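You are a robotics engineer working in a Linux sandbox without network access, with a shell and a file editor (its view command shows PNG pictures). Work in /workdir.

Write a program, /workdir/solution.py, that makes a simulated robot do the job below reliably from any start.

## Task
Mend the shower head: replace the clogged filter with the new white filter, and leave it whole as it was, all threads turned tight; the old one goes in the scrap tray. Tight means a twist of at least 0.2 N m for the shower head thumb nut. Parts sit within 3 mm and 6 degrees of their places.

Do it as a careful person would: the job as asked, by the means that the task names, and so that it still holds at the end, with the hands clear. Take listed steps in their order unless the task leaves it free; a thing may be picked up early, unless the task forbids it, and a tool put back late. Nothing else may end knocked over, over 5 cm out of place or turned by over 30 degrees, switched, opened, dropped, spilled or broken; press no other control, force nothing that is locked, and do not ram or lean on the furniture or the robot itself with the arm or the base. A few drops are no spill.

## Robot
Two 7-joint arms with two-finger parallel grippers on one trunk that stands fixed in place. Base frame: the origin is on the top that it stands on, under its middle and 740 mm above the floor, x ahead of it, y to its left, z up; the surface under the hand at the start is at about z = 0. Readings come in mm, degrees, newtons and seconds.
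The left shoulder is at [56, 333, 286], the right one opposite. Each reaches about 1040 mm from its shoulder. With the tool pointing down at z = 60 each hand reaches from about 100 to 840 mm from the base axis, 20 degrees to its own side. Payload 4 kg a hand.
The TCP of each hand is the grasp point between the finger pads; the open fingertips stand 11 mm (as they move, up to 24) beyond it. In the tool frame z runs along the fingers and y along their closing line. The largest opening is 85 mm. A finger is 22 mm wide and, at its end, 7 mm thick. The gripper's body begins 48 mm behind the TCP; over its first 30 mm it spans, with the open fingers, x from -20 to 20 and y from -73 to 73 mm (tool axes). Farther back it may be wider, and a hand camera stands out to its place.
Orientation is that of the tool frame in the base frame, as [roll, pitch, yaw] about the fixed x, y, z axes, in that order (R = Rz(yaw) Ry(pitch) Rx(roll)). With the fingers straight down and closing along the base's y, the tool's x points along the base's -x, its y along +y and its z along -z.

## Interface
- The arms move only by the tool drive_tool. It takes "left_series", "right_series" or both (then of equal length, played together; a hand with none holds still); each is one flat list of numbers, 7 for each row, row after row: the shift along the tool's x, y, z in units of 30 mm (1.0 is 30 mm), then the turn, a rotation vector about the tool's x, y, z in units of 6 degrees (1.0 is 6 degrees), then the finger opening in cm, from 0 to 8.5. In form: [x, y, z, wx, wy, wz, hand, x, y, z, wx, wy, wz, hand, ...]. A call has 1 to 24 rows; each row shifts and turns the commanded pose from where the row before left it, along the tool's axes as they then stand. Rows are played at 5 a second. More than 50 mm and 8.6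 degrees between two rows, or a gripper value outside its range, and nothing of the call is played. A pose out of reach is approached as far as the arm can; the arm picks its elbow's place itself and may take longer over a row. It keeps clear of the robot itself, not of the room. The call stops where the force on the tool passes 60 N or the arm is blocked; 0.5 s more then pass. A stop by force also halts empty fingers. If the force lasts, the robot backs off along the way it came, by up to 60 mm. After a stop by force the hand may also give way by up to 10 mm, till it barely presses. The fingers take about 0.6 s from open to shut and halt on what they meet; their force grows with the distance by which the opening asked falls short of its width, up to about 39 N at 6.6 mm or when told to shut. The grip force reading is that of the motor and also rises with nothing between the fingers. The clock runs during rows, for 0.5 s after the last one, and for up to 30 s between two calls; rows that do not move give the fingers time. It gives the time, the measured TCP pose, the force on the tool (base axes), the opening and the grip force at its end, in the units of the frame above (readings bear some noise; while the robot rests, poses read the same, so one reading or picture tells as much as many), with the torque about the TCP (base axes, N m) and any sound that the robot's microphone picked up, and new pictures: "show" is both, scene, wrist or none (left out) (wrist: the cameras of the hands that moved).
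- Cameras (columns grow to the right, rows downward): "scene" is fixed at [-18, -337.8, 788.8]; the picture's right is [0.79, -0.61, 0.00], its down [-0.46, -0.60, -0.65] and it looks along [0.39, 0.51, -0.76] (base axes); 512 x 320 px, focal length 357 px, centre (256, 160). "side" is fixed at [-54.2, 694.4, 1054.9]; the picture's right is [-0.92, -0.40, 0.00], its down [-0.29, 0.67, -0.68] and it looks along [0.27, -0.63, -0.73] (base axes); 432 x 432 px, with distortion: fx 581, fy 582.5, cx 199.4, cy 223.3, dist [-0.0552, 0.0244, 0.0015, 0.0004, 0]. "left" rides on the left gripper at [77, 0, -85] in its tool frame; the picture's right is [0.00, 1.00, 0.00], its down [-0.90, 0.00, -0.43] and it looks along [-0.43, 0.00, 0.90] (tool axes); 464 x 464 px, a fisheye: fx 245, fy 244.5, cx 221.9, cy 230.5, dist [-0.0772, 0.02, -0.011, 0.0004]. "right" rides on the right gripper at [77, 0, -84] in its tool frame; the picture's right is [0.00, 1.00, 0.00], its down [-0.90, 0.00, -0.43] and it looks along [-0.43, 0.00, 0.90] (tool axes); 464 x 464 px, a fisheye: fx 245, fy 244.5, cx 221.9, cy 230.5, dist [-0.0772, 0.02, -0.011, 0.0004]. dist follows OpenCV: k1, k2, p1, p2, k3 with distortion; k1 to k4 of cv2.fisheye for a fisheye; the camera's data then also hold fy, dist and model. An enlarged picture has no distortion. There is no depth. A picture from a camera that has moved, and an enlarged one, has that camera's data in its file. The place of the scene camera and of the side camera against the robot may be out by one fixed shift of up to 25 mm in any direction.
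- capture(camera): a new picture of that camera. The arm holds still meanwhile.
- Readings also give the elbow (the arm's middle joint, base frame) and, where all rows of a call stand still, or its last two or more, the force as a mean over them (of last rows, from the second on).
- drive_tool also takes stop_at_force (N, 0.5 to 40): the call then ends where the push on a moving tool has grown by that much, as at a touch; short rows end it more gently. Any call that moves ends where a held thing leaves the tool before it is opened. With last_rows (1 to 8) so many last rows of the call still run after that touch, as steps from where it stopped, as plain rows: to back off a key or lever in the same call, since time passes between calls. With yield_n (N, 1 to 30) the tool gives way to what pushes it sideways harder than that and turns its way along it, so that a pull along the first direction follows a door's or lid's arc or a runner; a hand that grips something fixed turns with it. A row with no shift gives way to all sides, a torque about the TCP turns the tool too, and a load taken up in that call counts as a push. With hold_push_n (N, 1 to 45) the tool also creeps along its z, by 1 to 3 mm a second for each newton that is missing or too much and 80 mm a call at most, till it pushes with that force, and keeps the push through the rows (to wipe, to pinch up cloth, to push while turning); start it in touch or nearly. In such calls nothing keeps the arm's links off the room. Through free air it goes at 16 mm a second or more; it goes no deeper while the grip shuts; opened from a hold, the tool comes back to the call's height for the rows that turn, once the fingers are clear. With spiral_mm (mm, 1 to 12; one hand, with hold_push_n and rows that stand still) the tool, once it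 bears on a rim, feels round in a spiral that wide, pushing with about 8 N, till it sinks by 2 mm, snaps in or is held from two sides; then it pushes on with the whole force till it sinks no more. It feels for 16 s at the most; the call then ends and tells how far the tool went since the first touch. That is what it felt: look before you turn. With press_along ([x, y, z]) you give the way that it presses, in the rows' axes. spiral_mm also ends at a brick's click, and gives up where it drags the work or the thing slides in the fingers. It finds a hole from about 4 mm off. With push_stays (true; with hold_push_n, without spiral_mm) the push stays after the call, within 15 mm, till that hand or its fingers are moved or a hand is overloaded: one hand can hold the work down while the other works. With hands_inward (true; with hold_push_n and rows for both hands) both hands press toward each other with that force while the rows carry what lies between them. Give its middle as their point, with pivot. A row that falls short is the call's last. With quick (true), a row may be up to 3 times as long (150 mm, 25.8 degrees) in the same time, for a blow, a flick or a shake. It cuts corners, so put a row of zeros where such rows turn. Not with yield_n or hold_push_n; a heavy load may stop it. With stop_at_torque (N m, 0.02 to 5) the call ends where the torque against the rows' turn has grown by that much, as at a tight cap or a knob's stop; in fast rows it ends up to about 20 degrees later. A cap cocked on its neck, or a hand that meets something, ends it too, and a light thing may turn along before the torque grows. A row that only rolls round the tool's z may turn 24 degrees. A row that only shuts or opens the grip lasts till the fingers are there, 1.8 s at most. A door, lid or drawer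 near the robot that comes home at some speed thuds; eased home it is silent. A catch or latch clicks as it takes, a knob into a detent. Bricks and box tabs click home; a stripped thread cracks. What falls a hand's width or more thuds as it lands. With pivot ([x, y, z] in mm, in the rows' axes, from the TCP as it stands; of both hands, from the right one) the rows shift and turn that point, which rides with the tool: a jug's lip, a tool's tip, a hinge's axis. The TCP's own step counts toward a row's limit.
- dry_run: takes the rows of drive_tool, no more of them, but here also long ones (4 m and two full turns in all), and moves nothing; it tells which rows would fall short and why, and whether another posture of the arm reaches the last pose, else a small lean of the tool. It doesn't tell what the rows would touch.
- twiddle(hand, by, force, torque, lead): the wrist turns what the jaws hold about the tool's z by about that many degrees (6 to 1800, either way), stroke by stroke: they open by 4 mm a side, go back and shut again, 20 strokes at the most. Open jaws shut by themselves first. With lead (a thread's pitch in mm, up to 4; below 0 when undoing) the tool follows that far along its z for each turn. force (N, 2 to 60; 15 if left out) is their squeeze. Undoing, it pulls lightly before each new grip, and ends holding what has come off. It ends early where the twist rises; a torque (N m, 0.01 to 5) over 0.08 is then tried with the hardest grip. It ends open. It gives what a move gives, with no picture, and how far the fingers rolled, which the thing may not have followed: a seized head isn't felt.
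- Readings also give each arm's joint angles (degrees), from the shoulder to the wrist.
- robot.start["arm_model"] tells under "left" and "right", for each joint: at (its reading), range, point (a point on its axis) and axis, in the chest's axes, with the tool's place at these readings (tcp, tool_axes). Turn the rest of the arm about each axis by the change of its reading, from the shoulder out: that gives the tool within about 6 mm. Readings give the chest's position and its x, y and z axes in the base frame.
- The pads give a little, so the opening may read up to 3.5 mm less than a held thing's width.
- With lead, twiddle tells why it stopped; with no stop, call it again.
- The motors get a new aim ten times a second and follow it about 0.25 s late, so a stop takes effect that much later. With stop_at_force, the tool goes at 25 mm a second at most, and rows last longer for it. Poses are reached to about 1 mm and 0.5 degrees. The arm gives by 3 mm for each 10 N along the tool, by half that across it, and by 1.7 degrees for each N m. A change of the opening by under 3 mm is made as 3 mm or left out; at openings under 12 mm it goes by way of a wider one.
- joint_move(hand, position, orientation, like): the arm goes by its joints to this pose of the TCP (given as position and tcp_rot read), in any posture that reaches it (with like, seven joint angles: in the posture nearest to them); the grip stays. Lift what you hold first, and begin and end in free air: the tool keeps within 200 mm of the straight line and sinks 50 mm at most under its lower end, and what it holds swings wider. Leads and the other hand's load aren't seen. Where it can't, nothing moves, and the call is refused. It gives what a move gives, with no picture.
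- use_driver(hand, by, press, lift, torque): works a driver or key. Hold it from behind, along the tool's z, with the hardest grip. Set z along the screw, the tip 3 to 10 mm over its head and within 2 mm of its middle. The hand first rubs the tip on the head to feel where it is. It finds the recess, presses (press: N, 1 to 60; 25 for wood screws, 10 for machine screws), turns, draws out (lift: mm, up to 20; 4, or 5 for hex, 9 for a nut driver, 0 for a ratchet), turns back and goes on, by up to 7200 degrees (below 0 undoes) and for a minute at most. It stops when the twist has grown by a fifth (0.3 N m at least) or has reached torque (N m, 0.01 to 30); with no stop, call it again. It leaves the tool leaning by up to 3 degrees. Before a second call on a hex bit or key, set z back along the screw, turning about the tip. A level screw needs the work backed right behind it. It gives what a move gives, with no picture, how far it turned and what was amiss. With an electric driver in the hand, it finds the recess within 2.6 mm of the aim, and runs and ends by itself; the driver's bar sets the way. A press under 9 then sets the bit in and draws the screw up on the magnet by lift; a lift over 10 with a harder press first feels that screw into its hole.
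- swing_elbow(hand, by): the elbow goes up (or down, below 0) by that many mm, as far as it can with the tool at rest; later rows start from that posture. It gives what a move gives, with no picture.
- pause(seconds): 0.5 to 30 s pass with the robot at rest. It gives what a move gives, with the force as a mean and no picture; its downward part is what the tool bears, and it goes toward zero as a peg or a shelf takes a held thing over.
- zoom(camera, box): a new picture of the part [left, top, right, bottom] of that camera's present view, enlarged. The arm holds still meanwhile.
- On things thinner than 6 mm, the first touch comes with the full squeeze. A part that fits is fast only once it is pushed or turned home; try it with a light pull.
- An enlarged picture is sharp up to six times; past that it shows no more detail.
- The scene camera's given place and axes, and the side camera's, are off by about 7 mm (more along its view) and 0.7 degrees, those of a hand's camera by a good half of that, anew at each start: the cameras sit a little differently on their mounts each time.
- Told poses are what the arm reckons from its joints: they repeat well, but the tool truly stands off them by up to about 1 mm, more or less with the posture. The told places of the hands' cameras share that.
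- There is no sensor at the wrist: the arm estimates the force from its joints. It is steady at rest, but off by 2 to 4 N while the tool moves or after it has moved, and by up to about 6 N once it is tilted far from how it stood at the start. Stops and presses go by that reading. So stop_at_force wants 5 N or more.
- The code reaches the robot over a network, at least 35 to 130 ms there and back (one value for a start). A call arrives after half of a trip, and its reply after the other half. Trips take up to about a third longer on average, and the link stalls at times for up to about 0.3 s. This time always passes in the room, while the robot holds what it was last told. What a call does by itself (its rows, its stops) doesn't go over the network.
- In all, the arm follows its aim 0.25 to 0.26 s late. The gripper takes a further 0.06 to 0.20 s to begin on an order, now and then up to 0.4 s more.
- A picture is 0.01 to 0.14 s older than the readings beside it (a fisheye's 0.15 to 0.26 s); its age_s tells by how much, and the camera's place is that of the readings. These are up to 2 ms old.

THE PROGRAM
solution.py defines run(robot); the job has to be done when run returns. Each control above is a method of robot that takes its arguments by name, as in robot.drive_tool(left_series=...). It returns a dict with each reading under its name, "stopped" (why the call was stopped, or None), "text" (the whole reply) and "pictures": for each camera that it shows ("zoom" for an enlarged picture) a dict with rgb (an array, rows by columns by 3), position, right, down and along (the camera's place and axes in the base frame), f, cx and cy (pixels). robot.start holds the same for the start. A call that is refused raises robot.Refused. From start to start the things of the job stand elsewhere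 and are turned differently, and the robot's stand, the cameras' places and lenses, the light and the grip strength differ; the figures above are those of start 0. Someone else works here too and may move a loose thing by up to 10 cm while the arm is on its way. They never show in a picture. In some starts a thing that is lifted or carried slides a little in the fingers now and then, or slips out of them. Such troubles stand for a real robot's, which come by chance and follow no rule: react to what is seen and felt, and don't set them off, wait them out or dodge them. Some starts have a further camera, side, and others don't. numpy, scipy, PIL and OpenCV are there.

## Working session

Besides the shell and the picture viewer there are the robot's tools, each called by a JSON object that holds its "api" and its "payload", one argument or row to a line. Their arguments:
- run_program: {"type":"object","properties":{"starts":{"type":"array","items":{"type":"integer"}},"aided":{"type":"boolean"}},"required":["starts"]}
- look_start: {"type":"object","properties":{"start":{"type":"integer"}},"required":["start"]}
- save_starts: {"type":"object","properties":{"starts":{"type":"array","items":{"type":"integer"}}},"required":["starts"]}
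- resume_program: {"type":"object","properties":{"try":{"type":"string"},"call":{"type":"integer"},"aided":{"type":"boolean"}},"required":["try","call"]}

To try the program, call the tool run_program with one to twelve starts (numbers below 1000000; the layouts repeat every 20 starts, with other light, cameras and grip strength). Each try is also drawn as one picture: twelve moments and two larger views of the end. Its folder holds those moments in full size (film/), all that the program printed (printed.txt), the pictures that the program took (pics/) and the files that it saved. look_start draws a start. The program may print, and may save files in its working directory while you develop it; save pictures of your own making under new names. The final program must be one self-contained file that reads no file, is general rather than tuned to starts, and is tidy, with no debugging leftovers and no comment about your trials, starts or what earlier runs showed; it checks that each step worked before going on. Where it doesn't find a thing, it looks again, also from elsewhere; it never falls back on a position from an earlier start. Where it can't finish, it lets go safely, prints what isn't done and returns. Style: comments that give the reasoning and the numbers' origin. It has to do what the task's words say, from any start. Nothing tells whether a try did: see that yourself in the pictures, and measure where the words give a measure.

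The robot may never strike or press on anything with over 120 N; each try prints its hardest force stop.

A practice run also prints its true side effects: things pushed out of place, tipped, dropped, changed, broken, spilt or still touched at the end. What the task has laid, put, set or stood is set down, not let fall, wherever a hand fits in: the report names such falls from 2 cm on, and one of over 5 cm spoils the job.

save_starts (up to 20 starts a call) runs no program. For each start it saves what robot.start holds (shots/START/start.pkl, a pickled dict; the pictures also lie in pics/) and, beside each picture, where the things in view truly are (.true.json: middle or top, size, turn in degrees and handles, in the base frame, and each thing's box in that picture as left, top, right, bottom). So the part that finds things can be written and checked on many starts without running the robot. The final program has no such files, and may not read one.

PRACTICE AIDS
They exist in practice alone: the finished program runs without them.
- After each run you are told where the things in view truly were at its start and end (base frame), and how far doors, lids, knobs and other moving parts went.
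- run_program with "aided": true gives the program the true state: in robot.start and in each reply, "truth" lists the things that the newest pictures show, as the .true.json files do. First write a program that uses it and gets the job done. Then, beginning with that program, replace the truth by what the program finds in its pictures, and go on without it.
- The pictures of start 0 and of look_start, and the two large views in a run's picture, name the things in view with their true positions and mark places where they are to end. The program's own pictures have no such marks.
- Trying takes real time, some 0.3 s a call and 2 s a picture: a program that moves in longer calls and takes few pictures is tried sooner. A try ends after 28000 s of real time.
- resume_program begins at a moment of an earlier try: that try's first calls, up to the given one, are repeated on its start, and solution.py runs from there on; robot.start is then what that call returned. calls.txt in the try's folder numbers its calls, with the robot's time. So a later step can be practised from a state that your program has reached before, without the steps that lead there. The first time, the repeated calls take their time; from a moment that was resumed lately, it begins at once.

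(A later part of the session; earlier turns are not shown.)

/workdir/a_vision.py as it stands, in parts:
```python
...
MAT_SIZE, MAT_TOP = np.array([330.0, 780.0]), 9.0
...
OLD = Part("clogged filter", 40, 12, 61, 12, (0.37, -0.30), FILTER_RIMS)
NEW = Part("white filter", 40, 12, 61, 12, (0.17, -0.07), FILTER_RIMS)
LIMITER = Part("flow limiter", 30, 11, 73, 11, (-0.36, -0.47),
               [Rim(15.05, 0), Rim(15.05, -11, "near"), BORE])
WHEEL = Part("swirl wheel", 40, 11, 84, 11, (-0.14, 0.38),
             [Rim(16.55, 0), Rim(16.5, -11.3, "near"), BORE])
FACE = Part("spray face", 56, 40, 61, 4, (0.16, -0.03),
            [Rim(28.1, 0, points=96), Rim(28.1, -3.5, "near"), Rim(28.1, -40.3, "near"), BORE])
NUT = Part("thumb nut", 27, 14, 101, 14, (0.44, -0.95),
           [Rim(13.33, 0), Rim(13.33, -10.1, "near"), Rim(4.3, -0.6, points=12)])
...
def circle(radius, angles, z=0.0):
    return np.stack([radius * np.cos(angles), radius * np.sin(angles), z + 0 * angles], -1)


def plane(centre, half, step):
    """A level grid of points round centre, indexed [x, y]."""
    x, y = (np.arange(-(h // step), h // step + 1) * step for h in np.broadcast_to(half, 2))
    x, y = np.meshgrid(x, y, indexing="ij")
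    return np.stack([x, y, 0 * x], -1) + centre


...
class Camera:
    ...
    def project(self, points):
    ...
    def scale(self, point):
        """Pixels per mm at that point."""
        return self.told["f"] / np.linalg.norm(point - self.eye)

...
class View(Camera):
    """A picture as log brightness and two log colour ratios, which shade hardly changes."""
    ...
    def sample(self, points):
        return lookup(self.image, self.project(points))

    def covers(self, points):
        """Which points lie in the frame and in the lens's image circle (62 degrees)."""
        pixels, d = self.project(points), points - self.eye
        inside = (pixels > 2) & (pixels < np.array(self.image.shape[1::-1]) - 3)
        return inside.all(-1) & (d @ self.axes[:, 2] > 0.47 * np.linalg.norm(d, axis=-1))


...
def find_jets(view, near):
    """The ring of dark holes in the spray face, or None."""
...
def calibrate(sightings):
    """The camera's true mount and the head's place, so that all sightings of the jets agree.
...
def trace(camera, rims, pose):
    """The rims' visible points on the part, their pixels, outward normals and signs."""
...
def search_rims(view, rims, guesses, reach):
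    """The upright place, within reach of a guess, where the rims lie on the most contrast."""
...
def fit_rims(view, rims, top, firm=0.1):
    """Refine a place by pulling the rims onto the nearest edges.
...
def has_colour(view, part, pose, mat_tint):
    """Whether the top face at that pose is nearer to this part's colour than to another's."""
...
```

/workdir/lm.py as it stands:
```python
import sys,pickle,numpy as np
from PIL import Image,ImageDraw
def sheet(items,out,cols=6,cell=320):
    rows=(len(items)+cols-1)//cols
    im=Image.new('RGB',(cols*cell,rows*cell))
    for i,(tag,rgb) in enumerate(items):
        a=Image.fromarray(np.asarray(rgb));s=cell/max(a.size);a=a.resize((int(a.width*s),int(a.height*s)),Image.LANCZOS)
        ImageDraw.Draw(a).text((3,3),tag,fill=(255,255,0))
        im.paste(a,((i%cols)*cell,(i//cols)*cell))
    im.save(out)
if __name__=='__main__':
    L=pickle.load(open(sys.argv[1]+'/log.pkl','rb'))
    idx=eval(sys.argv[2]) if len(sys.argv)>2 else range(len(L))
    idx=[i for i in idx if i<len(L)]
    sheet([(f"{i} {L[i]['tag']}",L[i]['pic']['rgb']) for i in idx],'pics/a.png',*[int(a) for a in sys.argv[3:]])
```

```bash
cd /workdir && cat > p4.py <<'EOF'
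import pickle,time,sys
from a_vision import *
from lm import sheet
np.set_printoptions(suppress=True,precision=2,linewidth=200)
def load(run):
    L=pickle.load(open(f'runs/{run}/log.pkl','rb'));obs=[]
    for e in L:
        if e['tag']=='cal':
            obs.append(find_jets(View(e['pic'],np.zeros(6)),e['aim']*[1,1,0]+[0,0,101]))
    mount,H,sd=calibrate(obs)
    sv=View(L[0]['pic'],mount);P=plane(np.r_[H+[30,0],9],MAT_SIZE/2-20,10);mt=np.median(sv.sample(P)[sv.covers(P)],0)[1:]
    return L,mount,H,sd,mt
def draw(v,rims,pose,tag):
    im=np.clip(v.told['rgb']*1.3,0,255).astype(np.uint8)
    for (u,w) in trace(v,rims,pose)[1]: cv2.circle(im,(int(u*8),int(w*8)),8,(0,255,255),-1,cv2.LINE_AA,3)
    return tag,im
KEY={'nut':NUT,'face':FACE,'wheel':WHEEL,'limiter':LIMITER,'white':NEW,'clogged':OLD}
if __name__=='__main__':
    rng=np.random.default_rng(0);items=[];stats={}
    for run in ['005_start19','005_start5','005_start18','006_start19','006_start5','006_start18','006_start7']:
        L,mount,H,sd,mt=load(run);print(run,mount,H,round(sd,3),mt)
        for i,e in enumerate(L):
            for k,part in KEY.items():
                if k in e['tag'] and e['tag'].split()[0] in('held','held2','put','over','held3','held4') or (part is NUT and i in (1,2,7,11)):
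                    t=[t for t in e['truth'] if k in t['name']]
                    if not t: continue
                    t=t[0];top=np.array(t['centre'])+[0,0,part.height/2]
                    if np.linalg.norm(top-e['aim'])>15: continue
                    v=View(e['pic'],mount);t0=time.time()
                    g=top+np.r_[rng.uniform(-4,4,2),0]
                    pose,sup=fit_rims(v,part.rims,search_rims(v,part.rims,g,8))
                    stats.setdefault((k,e['tag'].split()[0]),[]).append(np.r_[pose-np.r_[top,0,0],sup,has_colour(v,part,pose,mt),time.time()-t0])
                    if run=='006_start18': items.append(draw(v,part.rims,pose,e['tag']))
    for k,a in stats.items():
        a=np.array(a);print('%-22s'%str(k),len(a),'mean',a[:,:5].mean(0),'max',abs(a[:,:5]).max(0),'sup',a[:,5].min().round(2),a[:,5].max().round(2),'col',a[:,6].min(),'t',a[:,7].max().round(2))
    sheet(items,'pics/a.png',6,320)
EOF
python3 p4.py
```

```text
005_start19 [-2.12  1.82 -8.74 -0.45 -0.07 -0.21] [329.99 259.04] 0.104 [-0.07 -0.1 ]
005_start5 [-1.97  0.66  0.21 -0.29 -0.07  0.2 ] [280.18 159.41] 0.118 [-0.11 -0.07]
005_start18 [-3.4  -1.48 -8.62 -0.52 -0.31 -0.05] [279.21 109.92] 0.156 [-0.09 -0.04]
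006_start19 [-2.25  2.11 -9.21 -0.29 -0.07 -0.16] [330.14 259.08] 0.341 [-0.07 -0.09]
006_start5 [-2.43  2.46 -0.31  0.32  0.02  0.1 ] [280.17 159.3 ] 0.149 [-0.11 -0.07]
006_start18 [-4.08  0.52 -9.4   0.13 -0.11  0.13] [279.  109.9] 0.193 [-0.09 -0.03]
006_start7 [-1.73  0.97  3.52  0.68  0.2   0.05] [329.44 160.26] 0.23 [-0.09 -0.04]
('nut', 'cal')         17 mean [-0.47 -0.57 -0.31  0.06 -0.14] max [1.45 1.77 1.08 0.48 0.98] sup 0.84 0.96 col 1.0 t 0.02
('nut', 'unscrew')     4 mean [-1.   -0.94 -0.18  0.84 -0.37] max [1.53 1.22 0.93 1.13 0.8 ] sup 0.8 0.84 col 1.0 t 0.03
('nut', 'nut')         4 mean [-0.53 -1.2  -0.32 -0.04  0.1 ] max [0.99 1.79 1.03 0.47 0.33] sup 0.77 0.8 col 1.0 t 0.02
('nut', 'held2')       4 mean [-0.59 -0.12 -0.09  0.53  0.06] max [1.26 0.92 0.55 0.84 0.7 ] sup 0.81 0.86 col 1.0 t 0.03
('nut', 'put')         4 mean [-0.14 -0.18  0.2  -0.03 -0.08] max [0.86 0.98 0.38 0.19 0.39] sup 0.92 0.95 col 1.0 t 0.03
('face', 'over')       4 mean [-0.19 -0.28  0.34 -0.05 -0.46] max [0.73 0.87 0.96 0.31 0.82] sup 0.73 0.77 col 1.0 t 0.02
('face', 'held')       4 mean [-0.59  0.09  0.   -0.09 -0.06] max [1.32 0.64 0.35 0.54 0.79] sup 0.67 0.74 col 1.0 t 0.02
('face', 'held2')      4 mean [-0.78  0.07 -0.13  0.08 -0.1 ] max [1.71 0.54 0.51 0.51 0.45] sup 0.73 0.74 col 1.0 t 0.02
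('face', 'put')        4 mean [-0.25 -0.08  0.23  0.11  0.14] max [1.1  0.74 0.41 0.17 0.66] sup 0.74 0.86 col 1.0 t 0.03
('wheel', 'over')      4 mean [-0.56 -0.16 -0.3  -0.08 -0.48] max [1.2  0.52 0.75 0.38 0.73] sup 0.63 0.71 col 1.0 t 0.02
('wheel', 'held')      4 mean [-0.55 -0.16  0.32 -0.23 -0.48] max [1.52 0.65 0.6  0.88 0.72] sup 0.72 0.8 col 1.0 t 0.02
('wheel', 'held2')     4 mean [-0.57 -0.33  0.48 -0.09 -0.3 ] max [1.35 0.88 0.63 0.72 0.52] sup 0.79 0.86 col 1.0 t 0.02
('wheel', 'put')       4 mean [-0.37 -0.35 -0.15  0.09 -0.12] max [0.91 0.96 0.47 0.12 0.28] sup 0.86 0.89 col 1.0 t 0.02
('limiter', 'over')    5 mean [-0.13 -0.47 -0.32 -0.01 -0.44] max [0.83 1.53 0.48 0.4  0.75] sup 0.77 0.99 col 1.0 t 0.03
('limiter', 'held')    5 mean [-0.72 -0.28  0.18 -0.22 -0.18] max [1.91 0.76 0.69 1.01 0.59] sup 0.82 0.9 col 1.0 t 0.03
('limiter', 'held2')   4 mean [-0.68  0.07  0.58 -0.18 -0.49] max [1.35 1.2  0.83 1.06 0.86] sup 0.82 0.89 col 1.0 t 0.03
('limiter', 'put')     4 mean [-0.38  0.21 -0.43  0.05 -0.27] max [1.16 0.76 0.79 0.17 0.6 ] sup 0.97 0.99 col 1.0 t 0.03
('clogged', 'over')    4 mean [-0.64 -0.08 -0.38 -0.03 -0.44] max [1.4  0.72 0.75 0.06 0.62] sup 0.83 0.86 col 1.0 t 0.06
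('clogged', 'held')    4 mean [-0.64 -0.35  0.51 -0.01 -0.74] max [1.13 0.73 0.86 1.02 0.87] sup 0.81 0.85 col 1.0 t 0.05
('clogged', 'held2')   4 mean [-0.82 -0.36  0.4   0.1  -0.54] max [1.48 1.   0.59 0.14 0.9 ] sup 0.79 0.82 col 1.0 t 0.04
('white', 'over')      4 mean [-0.68 -0.37  0.13 -0.03 -0.37] max [1.37 0.73 0.45 0.1  0.63] sup 0.99 1.0 col 1.0 t 0.05
('limiter', 'held3')   1 mean [ 0.06 -0.5  -0.23 -0.27 -0.22] max [0.06 0.5  0.23 0.27 0.22] sup 0.87 0.87 col 1.0 t 0.02
('limiter', 'held4')   1 mean [-0.57 -0.33 -0.4  -0.14 -0.18] max [0.57 0.33 0.4  0.14 0.18] sup 0.83 0.83 col 1.0 t 0.02
('white', 'held')      3 mean [-0.82 -0.05  0.67  0.12 -0.51] max [1.16 0.75 1.17 0.48 0.63] sup 0.94 0.95 col 1.0 t 0.04
('white', 'held3')     3 mean [-1.26 -0.08  0.29  0.18 -0.52] max [1.89 0.58 0.64 0.43 0.66] sup 0.91 0.94 col 1.0 t 0.05
('white', 'held4')     3 mean [-1.01  0.03  0.61  0.07 -0.52] max [1.25 0.61 1.01 0.28 0.74] sup 0.91 0.95 col 1.0 t 0.05
```

```bash
cd /workdir && cat > p5.py <<'EOF'
from p4 import *
items=[]
for run in ['006_start19','006_start5','006_start18','006_start7']:
    L,mount,H,sd,mt=load(run);print(run,H)
    for i,e in enumerate(L):
        if e['tag'].startswith(('stud','stack','over spray','over swirl','over flow','over clog')):
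            v=View(e['pic'],mount);g=np.r_[H,STUD_TOP]
            if not v.covers(g): continue
            s=search_rims(v,TIP_RIMS,g,4)
            pose,sup=fit_rims(v,TIP_RIMS,s,firm=3)
            print('  ',i,'%-22s'%e['tag'],s-g,pose-np.r_[g,0,0],round(sup,2),round(v.scale(g),1))
            if run in('006_start18','006_start7') and e['tag'].startswith(('stud','stack')):
                tag,im=draw(v,TIP_RIMS,pose,e['tag']);u,w=v.project(g).astype(int);r=int(v.scale(g)*14)
                items.append((tag,im[max(w-r,0):w+r,max(u-r,0):u+r]))
sheet(items,'pics/a.png',5,340)
EOF
python3 p5.py
```

```text
006_start19 [330.14 259.08]
   14 stack                  [0.4 0.4 0. ] [ 0.46  0.3  -0.08 -0.   -0.03] 0.62 5.0
   15 over spray face        [0.   0.45 0.  ] [-0.02  0.37 -0.06  0.   -0.02] 0.58 4.4
   19 stack                  [0. 0. 0.] [-3.57 -0.19 -7.49  0.   -0.03] 0.75 5.0
   20 over swirl wheel       [0. 0. 0.] [-2.87 -0.01 -5.35 -0.02 -0.03] 0.75 5.6
   24 stack                  [0.4 0.4 0. ] [ 0.5   0.23 -0.17 -0.   -0.03] 0.71 5.0
   25 over flow limiter      [0. 0. 0.] [-1.19 -0.08 -2.04 -0.04 -0.05] 0.79 7.1
   29 stack                  [0.  0.4 0. ] [-0.06  0.22 -0.09  0.   -0.03] 0.65 5.0
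   30 over clogged filter    [0.  0.3 0. ] [-1.71  0.22 -3.12 -0.01 -0.04] 0.75 6.7
   37 stud white filter      [0.23 3.7  0.  ] [-0.17  3.74  0.   -0.   -0.  ] 0.06 8.6
   43 stud flow limiter      [-0.23  3.25  0.  ] [-0.19  3.17  0.   -0.   -0.  ] 0.06 8.6
006_start5 [280.17 159.3 ]
   14 stack                  [-0.37  0.75  0.  ] [-0.48  0.78 -0.03  0.01 -0.03] 0.65 5.4
   15 over spray face        [-0.43  0.85  0.  ] [-0.25  0.73 -0.03  0.01 -0.02] 0.56 4.7
   19 stack                  [-0.37  0.75  0.  ] [-2.42  0.87 -4.25 -0.01 -0.04] 0.79 5.4
   20 over swirl wheel       [-0.67  0.67  0.  ] [-2.36  0.76 -2.95  0.   -0.03] 0.79 6.0
   24 stack                  [-0.38  0.75  0.  ] [-0.43  0.75 -0.06  0.01 -0.03] 0.67 5.3
   25 over flow limiter      [-0.26  0.53  0.  ] [-0.83  0.53 -1.05 -0.01 -0.04] 0.71 7.6
   29 stack                  [0.   0.75 0.  ] [ 0.17  0.73 -0.06 -0.01 -0.03] 0.62 5.3
   30 over clogged filter    [-0.57  0.57  0.  ] [-1.63  0.51 -2.02  0.03 -0.04] 0.77 7.1
   37 stud white filter      [3.98 3.1  0.  ] [ 3.96  3.3   0.    0.   -0.  ] 0.1 9.0
006_start18 [279.  109.9]
   14 stack                  [0.4 0.4 0. ] [ 0.5   0.32 -0.1  -0.02 -0.02] 0.75 5.0
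   15 over spray face        [0.   0.46 0.  ] [ 0.12  0.57 -0.12  0.   -0.03] 0.65 4.4
   19 stack                  [0.  0.4 0. ] [-2.52  0.32 -5.25 -0.02 -0.01] 0.77 5.0
   20 over swirl wheel       [-0.35  0.    0.  ] [-3.03 -0.1  -4.68 -0.   -0.01] 0.81 5.7
   24 stack                  [0.  0.4 0. ] [ 0.08  0.4  -0.08 -0.01 -0.02] 0.71 5.0
   25 over flow limiter      [-0.28  0.28  0.  ] [-1.55  0.14 -2.36 -0.02 -0.03] 0.81 7.1
   29 stack                  [0.  0.4 0. ] [ 0.12  0.35 -0.09  0.01 -0.02] 0.75 5.0
   30 over clogged filter    [0.  0.3 0. ] [-2.27  0.2  -3.8  -0.04 -0.03] 0.81 6.6
   37 stud white filter      [0.69 2.54 0.  ] [ 0.53  2.75 -0.   -0.   -0.  ] 0.08 8.7
006_start7 [329.44 160.26]
   14 stack                  [0.   0.37 0.  ] [ 0.19  0.3  -0.05 -0.   -0.03] 0.67 5.4
   15 over spray face        [-0.41  0.41  0.  ] [-0.47  0.31 -0.02 -0.   -0.01] 0.65 4.8
   19 stack                  [-0.74  0.37  0.  ] [-0.5   0.37 -0.13  0.   -0.01] 0.69 5.4
   20 over swirl wheel       [-0.33  0.33  0.  ] [-1.31  0.46 -1.76 -0.01 -0.03] 0.79 6.2
   24 stack                  [-0.37  0.37  0.  ] [-0.03  0.37 -0.04 -0.05 -0.02] 0.69 5.4
   25 over flow limiter      [-0.26  0.51  0.  ] [-0.39  0.4  -0.13 -0.01 -0.06] 0.75 7.8
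   29 stack                  [0.   0.37 0.  ] [ 0.03  0.47 -0.08  0.01 -0.02] 0.71 5.4
   30 over clogged filter    [-0.55  0.28  0.  ] [-0.53  0.25 -0.22 -0.02 -0.04] 0.73 7.3
   37 stud white filter      [0.86 3.02 0.  ] [ 0.74  2.96 -0.   -0.01  0.  ] 0.08 9.3
```

View /workdir/pics/a.png

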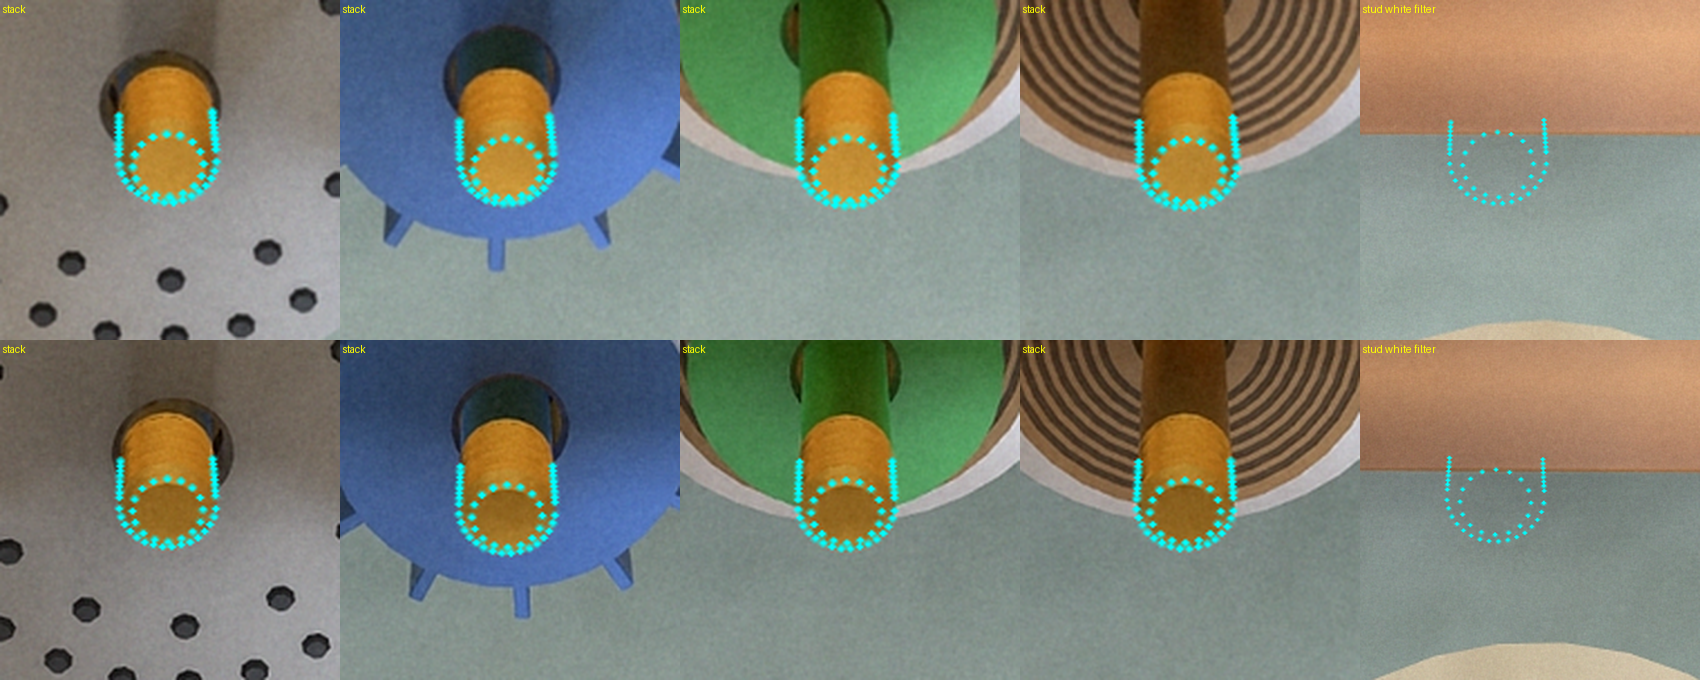

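```bash
cd /workdir && cat > p6.py <<'EOF'
from p4 import *
data=[]
for run in ['006_start19','006_start5','006_start18','006_start7']:
    L,mount,H,sd,mt=load(run)
    for i,e in enumerate(L):
        if e['tag'].startswith(('stack','over spray','over swirl','over flow','over clog')):
            v=View(e['pic'],mount);g=np.r_[H,STUD_TOP]
            if v.covers(g): data.append((v,g))
res=[]
for r0 in (2.7,2.9,3.1):
  for r in (3.7,3.8,3.9):
    for lv in (-0.6,-1.0,-1.4):
        rims=[Rim(r0,0,points=16),Rim(r,lv,'far',32)]+[Rim(r,l,'flanks') for l in range(-2,-10,-1)]
        o=np.array([np.r_[(q:=fit_rims(v,rims,search_rims(v,rims,g,4),firm=30))[0][:3]-g,q[1]] for v,g in data])
        res.append((o[:,3].mean(),r0,r,lv,o[:,3].min(),o[:,:2].mean(0),o[:,:2].std(0)))
for r in sorted(res,key=lambda r:-r[0])[:10]: print(r)
for run in ('007_start7','008_start7'):
    L=pickle.load(open(f'runs/{run}/log.pkl','rb'))
    for i,e in enumerate(L): print(run,i,e['tag'],e.get('p'),[(t['name'][:8],t['foot_top_z']) for t in e['truth'] or [] if 'foot_top_z' in t and any(k in t['name'] for k in('filter','body'))])
EOF
python3 p6.py; python3 lm.py runs/008_start7 "range(0,18)" 6 320
```

```text
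(np.float64(0.8502604166666667), 2.9, 3.9, -1.4, np.float64(0.7291666666666666), array([-0.27,  0.4 ]), array([0.31, 0.24]))
(np.float64(0.8346354166666667), 3.1, 3.8, -1.4, np.float64(0.6875), array([-0.31,  0.39]), array([0.31, 0.24]))
(np.float64(0.8294270833333334), 2.9, 3.8, -1.4, np.float64(0.6875), array([-0.34,  0.4 ]), array([0.31, 0.24]))
(np.float64(0.8209635416666667), 3.1, 3.9, -1.4, np.float64(0.7083333333333334), array([-0.23,  0.4 ]), array([0.31, 0.25]))
(np.float64(0.7701822916666666), 3.1, 3.9, -1.0, np.float64(0.6666666666666666), array([-0.04,  0.41]), array([0.31, 0.24]))
(np.float64(0.76171875), 2.7, 3.9, -1.0, np.float64(0.5833333333333334), array([0.03, 0.41]), array([0.32, 0.24]))
(np.float64(0.7610677083333334), 3.1, 3.8, -1.0, np.float64(0.6458333333333334), array([-0.14,  0.42]), array([0.31, 0.25]))
(np.float64(0.759765625), 2.7, 3.9, -1.4, np.float64(0.625), array([-0.18,  0.4 ]), array([0.31, 0.24]))
(np.float64(0.7526041666666667), 2.9, 3.8, -1.0, np.float64(0.5625), array([-0.16,  0.41]), array([0.32, 0.24]))
(np.float64(0.7272135416666667), 2.7, 3.8, -1.0, np.float64(0.5625), array([-0.08,  0.41]), array([0.3 , 0.24]))
007_start7 0 grip [329.6 159.3  86.2] [('white fi', [9.0, 21.0]), ('clogged ', [61.0, 74.0]), ('shower h', [9.0, 113.0])]
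007_start7 1 lift6 [329.3 159.5  91. ] [('white fi', [9.0, 21.0]), ('clogged ', [66.0, 79.0]), ('shower h', [14.0, 118.0])]
007_start7 2 twisted [330.  159.5  86.3] [('white fi', [9.0, 21.0]), ('clogged ', [61.0, 74.0]), ('shower h', [9.0, 112.0])]
007_start7 3 lift6 after twist [329.6 159.7  91.5] [('white fi', [9.0, 21.0]), ('clogged ', [66.0, 79.0]), ('shower h', [14.0, 118.0])]
007_start7 4 twist up [329.6 159.6  92. ] [('white fi', [9.0, 21.0]), ('clogged ', [67.0, 80.0]), ('shower h', [9.0, 112.0])]
007_start7 5 helix [330.5 159.4  92.1] [('white fi', [9.0, 21.0]), ('clogged ', [67.0, 79.0]), ('shower h', [9.0, 112.0])]
007_start7 6 helix [329.5 159.5  98.3] [('white fi', [9.0, 21.0]), ('clogged ', [73.0, 86.0]), ('shower h', [9.0, 112.0])]
007_start7 7 down [330.1 159.2  86.2] [('white fi', [9.0, 21.0]), ('clogged ', [61.0, 74.0]), ('shower h', [9.0, 112.0])]
007_start7 8 side [331.2 159.5  86.5] [('white fi', [9.0, 21.0]), ('clogged ', [61.0, 74.0]), ('shower h', [9.0, 113.0])]
007_start7 9 side lift [332.8 159.1  93.6] [('white fi', [9.0, 21.0]), ('clogged ', [68.0, 81.0]), ('shower h', [14.0, 120.0])]
007_start7 10 open [333.1 159.1  94.8] [('white fi', [9.0, 21.0]), ('clogged ', [61.0, 75.0]), ('shower h', [9.0, 112.0])]
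008_start7 0 helix [330.  159.1  92.1] [('white fi', [9.0, 21.0]), ('clogged ', [67.0, 80.0]), ('shower h', [9.0, 113.0])]
008_start7 1 helix [330.2 158.7 110.1] [('white fi', [9.0, 21.0]), ('clogged ', [85.0, 97.0]), ('shower h', [9.0, 112.0])]
008_start7 2 open mid [330.1 158.9 110.1] [('white fi', [9.0, 21.0]), ('clogged ', [85.0, 97.0]), ('shower h', [9.0, 112.0])]
008_start7 3 open mid later [330.1 158.9 110.1] [('white fi', [9.0, 21.0]), ('clogged ', [85.0, 97.0]), ('shower h', [9.0, 112.0])]
008_start7 4 pushed [330.5 159.5 100.4] [('white fi', [9.0, 21.0]), ('clogged ', [75.0, 87.0]), ('shower h', [9.0, 112.0])]
```

View /workdir/pics/a.png

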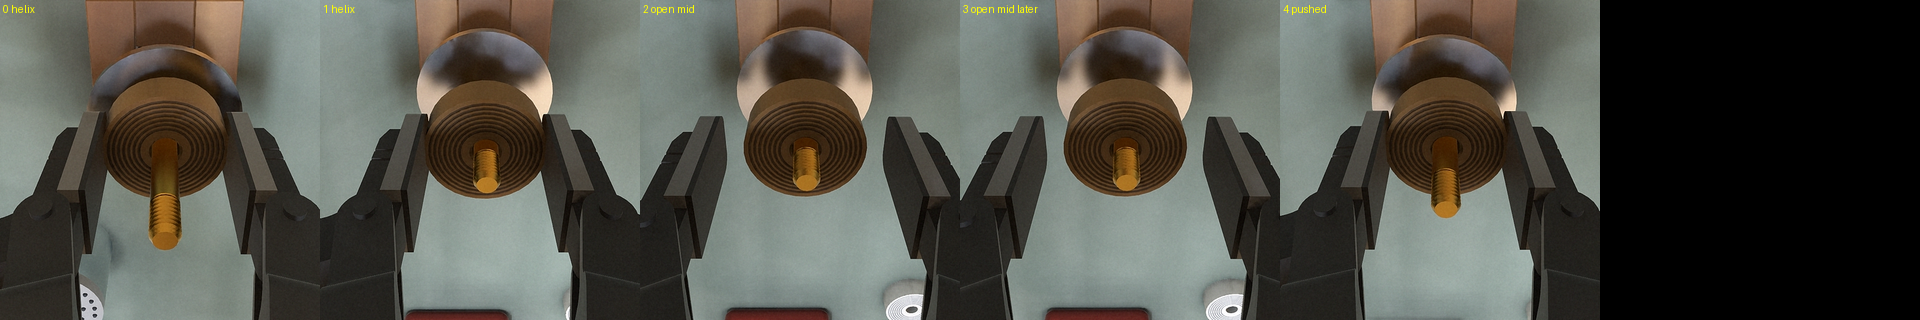

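```bash
cd /workdir && cat > p7.py <<'EOF'
from p4 import *
L,mount,H,sd,mt=load('006_start7')
TIP=[Rim(2.95,0,points=16),Rim(3.9,-1.25,'far',32)]+[Rim(3.9,l,'flanks') for l in range(-2,-10,-1)]
items=[]
for run in ('007_start7','008_start7'):
    L=pickle.load(open(f'runs/{run}/log.pkl','rb'))
    for i,e in enumerate(L):
        v=View(e['pic'],mount);b=[t for t in e['truth'] if 'body' in t['name']][0];f=[t for t in e['truth'] if 'clog' in t['name']][0]
        zs=np.arange(0,15,1.)
        a=search_rims(v,TIP,[np.r_[H,112+z] for z in zs],1.5);pa,sa=fit_rims(v,TIP,a,30)
        c=search_rims(v,PLATE_RIMS,[np.r_[H,61+z] for z in zs],1.5);pc,sc=fit_rims(v,PLATE_RIMS,c)
        d=search_rims(v,OLD.rims,[np.r_[H,73+z] for z in np.arange(0,40,2)],2);pd,sd=fit_rims(v,OLD.rims,d)
        print(run,i,'%-18s'%e['tag'],'true lift',b['foot_top_z'][0]-9,'tip',pa[:3]-np.r_[H,112],round(sa,2),'plate',pc[:3]-np.r_[H,61],round(sc,2),'filter',pd[:3]-np.r_[H,f['foot_top_z'][0]+12],round(sd,2))
        items.append(draw(v,TIP,pa,e['tag']))
sheet(items,'pics/a.png',6,320)
EOF
python3 p7.py
```

```text
007_start7 0 grip               true lift 0.0 tip [-0.84 -1.33  1.  ] 0.75 plate [-0.25 -0.65  2.69] 0.5 filter [-0.65 -0.9   0.7 ] 0.83
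007_start7 1 lift6              true lift 5.0 tip [-0.42 -0.78  3.  ] 0.52 plate [-0.12 -0.32  8.53] 0.52 filter [-0.74 -0.42  1.01] 0.83
007_start7 2 twisted            true lift 0.0 tip [-0.58 -0.11  1.  ] 0.77 plate [-0.1   0.02  2.82] 0.53 filter [-0.15 -0.44  0.89] 0.84
007_start7 3 lift6 after twist  true lift 5.0 tip [-2.65  0.06  3.  ] 0.52 plate [-0.67  0.09  8.46] 0.49 filter [-0.77 -0.4   1.52] 0.85
007_start7 4 twist up           true lift 0.0 tip [0.28 0.09 2.  ] 0.85 plate [-0.4   0.33  0.88] 0.55 filter [-0.69 -0.49  0.9 ] 0.86
007_start7 5 helix              true lift 0.0 tip [-0.31 -0.63  1.  ] 0.79 plate [-0.2  -0.67  0.13] 0.55 filter [ 0.14 -0.61  0.68] 0.81
007_start7 6 helix              true lift 0.0 tip [-0.75 -0.05  1.  ] 0.79 plate [-0.61  0.14  0.58] 0.68 filter [-0.92 -0.66  0.67] 0.83
007_start7 7 down               true lift 0.0 tip [-1.54 -0.73  0.  ] 0.77 plate [-0.13 -0.25  2.2 ] 0.53 filter [ 0.14 -0.84  0.7 ] 0.84
007_start7 8 side               true lift 0.0 tip [0.79 0.12 1.  ] 0.77 plate [0.58 0.11 2.21] 0.51 filter [ 0.96 -0.24  1.3 ] 0.82
007_start7 9 side lift          true lift 5.0 tip [ 0.97 -1.    5.  ] 0.46 plate [ 1.92 -0.74  4.68] 0.5 filter [ 2.51 -0.98  1.15] 0.83
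007_start7 10 open               true lift 0.0 tip [-1.35 -0.06  0.  ] 0.83 plate [-0.24 -0.04  0.34] 0.75 filter [-0.34 -0.37  1.27] 0.85
008_start7 0 helix              true lift 0.0 tip [ 0.27 -0.83  1.  ] 0.73 plate [ 0.26 -0.36  0.18] 0.52 filter [-0.07 -0.86  0.88] 0.83
008_start7 1 helix              true lift 0.0 tip [-0.16 -1.27  1.  ] 0.85 plate [-0.14 -0.85  0.74] 0.68 filter [-0.35 -1.7   0.53] 0.83
008_start7 2 open mid           true lift 0.0 tip [-0.28 -0.06  2.  ] 0.83 plate [-0.22 -0.48  0.71] 0.71 filter [-0.46 -1.44  0.57] 0.87
008_start7 3 open mid later     true lift 0.0 tip [-0.3  -0.05  2.  ] 0.75 plate [-0.22 -0.73  0.66] 0.66 filter [-0.47 -1.42  0.58] 0.86
008_start7 4 pushed             true lift 0.0 tip [-0.51 -0.75  1.  ] 0.81 plate [-0.44 -0.52  0.79] 0.59 filter [ 0.07 -1.02  0.9 ] 0.85
```

```bash
cd /workdir && ls runs/009_start2 runs/009_start2/pics | head -30; cat runs/009_start2/pics/$(ls runs/009_start2/pics | grep zoom | grep -v true | grep json | head -1); echo; cat start0/pics/000_left.json; echo; grep -E "^(loosen|down|up|shut|turn|hard|more|open)" runs/009_start2/printed.txt | cut -c1-170 | head -90; head -20 runs/009_start2/calls.txt | cut -c1-200
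```

```text
runs/009_start2:
calls.txt
film
film.png
log.pkl
pics
printed.txt
solution.py

runs/009_start2/pics:
000_left.json
000_left.png
000_right.json
000_right.png
000_scene.json
000_scene.png
000_side.json
000_side.png
022_zoom.json
022_zoom.png
058_zoom.json
058_zoom.png
061_zoom.json
061_zoom.png
072_zoom.json
072_zoom.png
075_zoom.json
075_zoom.png
079_zoom.json
079_zoom.png
{"position": [281.5, 51.9, 212.2], "right": [-0.7663, 0.6425, 0.003], "down": [0.5813, 0.6912, 0.4294], "along": [0.2739, 0.3308, -0.9031], "f": 779.2, "cx": 241.1, "cy": 24.7, "age_s": 0.189}
{"position": [359.7, 325.2, 424.6], "right": [-0.0009, 1.0, -0.0024], "down": [0.9015, 0.0019, 0.4329], "along": [0.4329, -0.0018, -0.9015], "f": 245.0, "cx": 221.9, "cy": 230.5, "fy": 244.5, "dist": [-0.0772, 0.02, -0.011, 0.0004], "model": "fisheye", "age_s": 0.158}
shut t 18.6 yaw -149.8 z 127.1 cmdz 127.8 M [0.29, -0.14, 0.03] F [-0.3, -1.8, 1.9] [-0.34, -1.91, 1.76] w 26.0 39.3  []
loosen t 19.8 yaw -148.0 z 127.0 cmdz 127.8 M [0.3, 0.05, -0.01] F [-0.4, -0.8, 1.7] [-0.22, -1.09, 1.83] w 26.0 39.1  []
loosen t 21.0 yaw -146.3 z 127.0 cmdz 127.8 M [0.27, 0.16, -0.22] F [-2.2, -0.2, 1.5] [-1.86, -0.2, 1.57] w 26.0 38.9  []
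loosen t 22.1 yaw -144.2 z 126.9 cmdz 127.8 M [0.32, 0.09, -0.22] F [-0.3, -1.5, 1.5] [-0.47, -1.12, 1.48] w 26.0 38.6  []
loosen t 23.3 yaw -142.2 z 126.9 cmdz 127.8 M [0.07, 0.01, -0.11] F [0.1, -0.6, 2.7] [0.22, -0.65, 2.74] w 26.0 38.2  []
loosen t 24.4 yaw -140.1 z 126.9 cmdz 127.8 M [-0.15, 0.1, -0.1] F [0.7, 0.2, 2.7] [0.91, 0.13, 2.31] w 26.0 38.3  []
loosen t 25.6 yaw -138.0 z 126.9 cmdz 127.8 M [0.05, 0.01, 0.03] F [0.5, -0.3, 2.0] [0.5, -0.29, 1.97] w 26.0 38.4  []
loosen t 26.8 yaw -136.1 z 126.9 cmdz 127.8 M [0.08, 0.26, 0.11] F [1.3, -0.5, 3.3] [1.38, -0.5, 3.09] w 26.0 38.4  []
loosen t 27.9 yaw -133.9 z 126.9 cmdz 127.8 M [0.05, 0.37, 0.07] F [2.1, -0.3, 2.2] [1.94, -0.29, 2.27] w 26.0 38.4  []
loosen t 29.1 yaw -132.3 z 126.9 cmdz 127.8 M [0.01, 0.11, -0.03] F [1.0, -0.1, 2.8] [1.0, -0.01, 2.92] w 26.0 38.2  []
loosen t 30.3 yaw -130.0 z 126.9 cmdz 127.8 M [0.03, 0.22, -0.09] F [1.5, 0.0, 1.7] [1.5, -0.08, 1.69] w 26.0 38.6  []
up t 130.0 yaw 89.8 z 148.3 cmdz 148.6 M [-0.08, 0.06, -0.04] F [0.9, 0.4, 1.2] [0.5, 0.01, 0.57] w 26.4 38.6  []
down t 133.0 yaw 89.9 z 140.2 cmdz 140.6 M [0.05, 0.03, -0.02] F [1.2, -0.2, 1.9] [1.27, -0.22, 1.8] w 26.4 38.6  []
down t 134.4 yaw 89.9 z 139.7 cmdz 139.6 M [0.09, -0.03, 0.02] F [0.6, -0.4, 3.3] [0.58, -0.3, 3.32] w 26.4 38.4  []
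down t 135.8 yaw 89.9 z 139.7 cmdz 138.6 M [0.1, -0.02, 0.02] F [0.4, -0.2, 5.3] [0.39, -0.15, 5.22] w 26.4 38.0  []
down t 137.1 yaw 89.9 z 139.7 cmdz 137.6 M [0.07, -0.03, 0.03] F [-0.2, 0.2, 7.8] [-0.1, 0.13, 7.83] w 26.4 38.0  []
down t 138.5 yaw 89.9 z 139.7 cmdz 136.6 M [0.09, 0.0, 0.03] F [-0.6, 0.3, 10.5] [-0.52, 0.31, 10.51] w 26.4 38.6  []
down t 139.9 yaw 89.9 z 139.7 cmdz 135.6 M [0.07, 0.05, 0.03] F [-0.8, 0.7, 12.8] [-0.86, 0.56, 12.97] w 26.4 38.5  []
down t 141.2 yaw 89.8 z 135.7 cmdz 134.6 M [0.17, -0.08, 0.07] F [-0.3, -0.5, 5.8] [-0.2, -0.31, 6.18] w 25.2 33.8  []
down t 142.6 yaw 89.9 z 135.7 cmdz 133.6 M [0.2, -0.09, 0.07] F [-0.7, -0.1, 7.5] [-0.63, 0.09, 7.53] w 25.2 34.3  []
turn t 146.5 yaw -149.8 z 136.1 cmdz 132.8 M [-0.03, 0.2, 0.06] F [0.3, -1.2, 9.8] None w 25.2 33.8  []
shut t 153.0 yaw 90.0 z 134.2 cmdz 134.3 M [0.05, 0.11, 0.21] F [1.3, -0.8, 0.9] [1.1, -0.86, 1.01] w 26.8 39.0  []
turn t 156.4 yaw -150.0 z 133.8 cmdz 133.5 M [0.02, 0.01, 0.12] F [-0.1, -1.3, 2.4] None w 26.4 37.3  []
shut t 162.4 yaw 90.1 z 133.8 cmdz 133.5 M [-0.03, -0.04, 0.04] F [-1.4, -0.4, 3.0] [-1.21, -0.71, 2.77] w 26.8 39.0  []
turn t 166.4 yaw -149.9 z 133.6 cmdz 132.7 M [-0.23, -0.12, 0.12] F [0.6, -0.1, 1.9] None w 26.8 38.7  []
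shut t 172.3 yaw 89.9 z 131.9 cmdz 132.7 M [0.21, -0.1, 0.02] F [0.1, -2.1, 0.8] [0.34, -1.92, 0.8] w 25.2 24.3  []
turn t 177.1 yaw -150.0 z 131.7 cmdz 131.9 M [0.09, -0.08, 0.18] F [1.5, -2.7, -0.1] None w 24.8 24.0  []
shut t 182.3 yaw 90.1 z 131.1 cmdz 131.9 M [0.17, 0.23, 0.03] F [1.3, -0.7, 1.3] [1.48, -0.61, 1.32] w 26.4 38.7  []
turn t 186.9 yaw -149.9 z 130.4 cmdz 131.1 M [-0.32, -0.02, 0.0] F [2.1, -0.4, 1.0] None w 26.0 36.7  []
shut t 193.2 yaw 90.2 z 130.6 cmdz 131.1 M [0.09, 0.39, 0.08] F [0.2, -0.4, 0.4] [1.19, -0.35, -0.29] w 26.8 38.5  []
turn t 196.5 yaw -150.1 z 130.1 cmdz 130.3 M [-0.1, -0.01, 0.18] F [1.3, -0.9, 2.0] None w 26.8 38.7  []
shut t 202.4 yaw 90.2 z 129.8 cmdz 130.3 M [-0.27, 0.28, 0.03] F [1.8, -0.2, 0.9] [1.65, -0.16, 0.83] w 24.8 24.2  []
turn t 206.2 yaw -150.1 z 129.3 cmdz 129.5 M [0.0, 0.14, 0.1] F [1.9, -1.3, 3.0] None w 24.8 23.5  []
shut t 211.4 yaw 89.9 z 128.8 cmdz 129.5 M [-0.04, -0.01, 0.0] F [0.1, -0.2, 1.7] [0.31, -0.3, 1.6] w 26.8 38.7  []
turn t 216.3 yaw -150.0 z 128.1 cmdz 128.7 M [0.05, 0.04, 0.13] F [2.1, -0.9, 0.7] None w 26.0 37.1  []
shut t 221.9 yaw 90.0 z 128.3 cmdz 128.7 M [0.09, 0.04, 0.15] F [1.2, -1.2, 0.3] [1.29, -1.2, 0.4] w 26.8 38.8  []
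turn t 226.5 yaw -150.1 z 128.1 cmdz 127.9 M [-0.19, 0.0, 0.05] F [0.9, -3.4, 1.1] None w 26.8 38.6  []
shut t 232.3 yaw 90.0 z 128.1 cmdz 127.9 M [0.1, 0.22, 0.15] F [1.0, 0.3, 2.6] [0.96, 0.26, 2.06] w 25.2 29.8  []
turn t 236.9 yaw -150.4 z 127.5 cmdz 127.1 M [-0.03, 0.09, 0.19] F [0.4, -1.4, 3.2] None w 25.2 30.1  []
shut t 243.7 yaw 90.2 z 126.6 cmdz 127.1 M [-0.09, 0.39, 0.08] F [1.7, 0.0, -0.5] [1.61, -0.06, -0.51] w 26.8 38.8  []
turn t 245.0 yaw 67.1 z 125.0 cmdz 125.0 M [-0.06, 0.23, 0.0] F [1.4, -1.3, 1.5] None w 26.4 39.6 stopped in row 3 (left hand): the torque grew by the amount asked; the c
hard t 247.0 yaw 67.2 z 125.0 cmdz 125.0 M [0.0, 0.19, 0.02] F [1.6, -1.0, 1.5] [1.48, -1.05, 1.57] w 26.4 39.9  []
more t 248.2 yaw 65.2 z 125.0 cmdz 125.0 M [0.06, 0.07, -0.02] F [1.3, -0.3, 0.7] [1.26, -0.28, 0.86] w 26.4 40.4  []
more t 249.3 yaw 63.0 z 125.0 cmdz 125.0 M [-0.1, 0.06, 0.06] F [1.2, 0.2, 1.0] [1.27, 0.08, 1.17] w 26.4 39.8  []
more t 250.5 yaw 61.4 z 125.0 cmdz 125.0 M [-0.09, 0.28, 0.25] F [1.9, 0.1, 1.2] [2.0, 0.12, 1.25] w 26.4 39.4  []
more t 251.7 yaw 59.4 z 125.0 cmdz 125.0 M [-0.11, 0.15, 0.24] F [1.3, 0.8, 1.0] [1.27, 0.75, 0.99] w 26.4 39.5  []
more t 252.9 yaw 57.4 z 125.0 cmdz 125.0 M [-0.17, 0.22, 0.35] F [1.2, 0.6, -0.3] [1.09, 0.55, -0.09] w 26.4 39.4  []
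more t 254.1 yaw 55.5 z 125.0 cmdz 125.0 M [-0.11, 0.09, 0.31] F [1.3, 0.3, -0.5] [1.24, 0.21, -0.53] w 26.4 40.0  []
more t 255.2 yaw 53.4 z 125.0 cmdz 125.0 M [-0.1, 0.01, 0.23] F [0.9, -0.1, 0.6] [0.87, -0.23, 0.56] w 26.4 39.3  []
more t 256.4 yaw 51.4 z 125.0 cmdz 125.0 M [-0.08, -0.1, 0.35] F [0.5, -0.5, 0.1] [0.53, -0.52, 0.22] w 26.4 39.6  []
more t 257.6 yaw 49.6 z 125.0 cmdz 125.0 M [0.02, -0.08, 0.4] F [0.3, -1.3, 0.5] [0.12, -1.46, 0.57] w 26.4 39.4  []
more t 258.8 yaw 47.8 z 125.0 cmdz 125.0 M [-0.02, 0.04, 0.35] F [0.3, -0.6, 0.0] [0.37, -0.57, 0.08] w 26.4 39.5  []
more t 259.9 yaw 45.7 z 125.0 cmdz 125.0 M [0.05, -0.14, 0.41] F [-0.8, -0.5, 0.5] [-0.84, -0.77, 0.44] w 26.4 39.7  []
more t 261.1 yaw 43.6 z 125.0 cmdz 125.0 M [0.08, -0.01, 0.53] F [0.2, -1.0, 0.9] [-0.02, -1.03, 0.97] w 26.4 39.9  []
more t 262.4 yaw 41.8 z 125.0 cmdz 125.0 M [-0.1, -0.08, 0.63] F [0.3, -0.2, 1.1] [0.4, -0.29, 1.18] w 26.4 39.5  []
more t 263.5 yaw 39.9 z 124.9 cmdz 125.0 M [0.03, -0.11, 0.66] F [0.0, -0.8, 0.4] [-0.14, -0.86, 0.51] w 26.4 40.2  []
more t 264.7 yaw 37.6 z 125.0 cmdz 125.0 M [-0.07, -0.2, 0.53] F [-0.8, 0.1, 0.2] [-0.71, -0.08, 0.18] w 26.8 39.8  []
more t 265.9 yaw 35.7 z 125.0 cmdz 125.0 M [-0.18, 0.07, 0.39] F [0.5, 0.4, 1.0] [0.68, 0.31, 1.18] w 26.8 39.8  []
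more t 267.1 yaw 33.6 z 125.0 cmdz 125.0 M [-0.2, 0.2, 0.36] F [2.5, 0.4, 0.5] [2.28, 0.21, 0.4] w 26.8 39.6  []
more t 268.3 yaw 31.4 z 124.9 cmdz 125.0 M [-0.18, 0.1, 0.44] F [2.8, 0.4, -0.4] [3.55, 0.3, -0.38] w 26.8 39.8  []
more t 269.4 yaw 29.7 z 125.0 cmdz 125.0 M [-0.02, 0.13, 0.4] F [3.9, -0.2, -0.2] [3.67, -0.14, 0.01] w 26.8 39.9  []
more t 270.6 yaw 27.4 z 125.0 cmdz 125.0 M [0.12, 0.16, 0.21] F [1.1, -0.4, 0.5] [1.32, -0.81, 0.49] w 26.8 39.5  []
open t 273.0 yaw 26.9 z 124.9 cmdz 125.0 M [0.04, 0.15, 0.01] F [0.7, 0.2, 0.4] [0.7, 0.26, 0.4] w 36.4 0.1  []
shut t 278.2 yaw 87.1 z 125.3 cmdz 125.0 M [0.42, 0.19, 0.09] F [0.4, -1.4, 1.1] [0.49, -1.44, 1.29] w 26.4 39.3  []
loosen t 279.4 yaw 88.9 z 125.3 cmdz 125.0 M [0.22, -0.03, 0.09] F [-0.2, -1.9, 1.5] [-0.2, -1.96, 1.57] w 26.4 39.1  []
loosen t 280.6 yaw 90.9 z 125.3 cmdz 125.0 M [0.04, 0.04, -0.03] F [0.9, -1.8, 0.9] [0.84, -1.85, 1.02] w 26.4 39.3  []
loosen t 281.8 yaw 93.1 z 125.3 cmdz 125.0 M [0.27, 0.14, -0.01] F [0.6, -1.6, 0.9] [0.72, -1.58, 1.15] w 26.4 39.1  []
loosen t 282.9 yaw 94.9 z 125.2 cmdz 125.0 M [0.18, 0.3, 0.05] F [-0.5, -0.6, 0.5] [-0.43, -0.49, 0.5] w 26.4 38.5  []
loosen t 284.1 yaw 96.9 z 125.1 cmdz 125.0 M [-0.05, 0.04, 0.09] F [-0.5, 0.7, -0.1] [-0.42, 0.42, -0.08] w 26.0 37.8  []
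loosen t 285.3 yaw 99.0 z 125.1 cmdz 125.0 M [-0.22, 0.19, 0.09] F [-0.3, 1.0, -1.0] [-0.58, 0.79, -1.02] w 25.2 34.4  []
loosen t 286.4 yaw 100.8 z 125.0 cmdz 125.0 M [-0.02, 0.08, 0.03] F [1.1, -1.1, -0.8] [1.04, -1.08, -0.86] w 25.2 34.0  []
loosen t 287.6 yaw 102.8 z 125.1 cmdz 125.0 M [0.12, 0.25, -0.03] F [0.7, -1.7, -0.2] [0.7, -1.59, -0.12] w 25.2 34.5  []
loosen t 288.8 yaw 104.9 z 125.0 cmdz 125.0 M [0.08, 0.11, -0.08] F [-0.5, -3.3, 1.3] [-0.19, -3.18, 1.28] w 24.8 33.6  []
loosen t 290.1 yaw 106.6 z 125.0 cmdz 125.0 M [0.35, -0.02, -0.1] F [-2.7, -1.1, 1.2] [-1.53, -1.87, 1.07] w 24.8 33.6  []
1 9.2 s joint_move
2 11.0 s drive_tool
3 13.7 s drive_tool
4 14.8 s drive_tool
5 15.8 s drive_tool
6 17.5 s drive_tool
7 18.6 s drive_tool
8 19.8 s drive_tool
9 21.0 s drive_tool
10 22.1 s drive_tool
11 23.3 s drive_tool
12 24.4 s drive_tool
13 25.6 s drive_tool
14 26.8 s drive_tool
15 27.9 s drive_tool
16 29.1 s drive_tool
17 30.3 s drive_tool
18 30.4 s zoom
19 33.5 s drive_tool
20 38.6 s drive_tool
```

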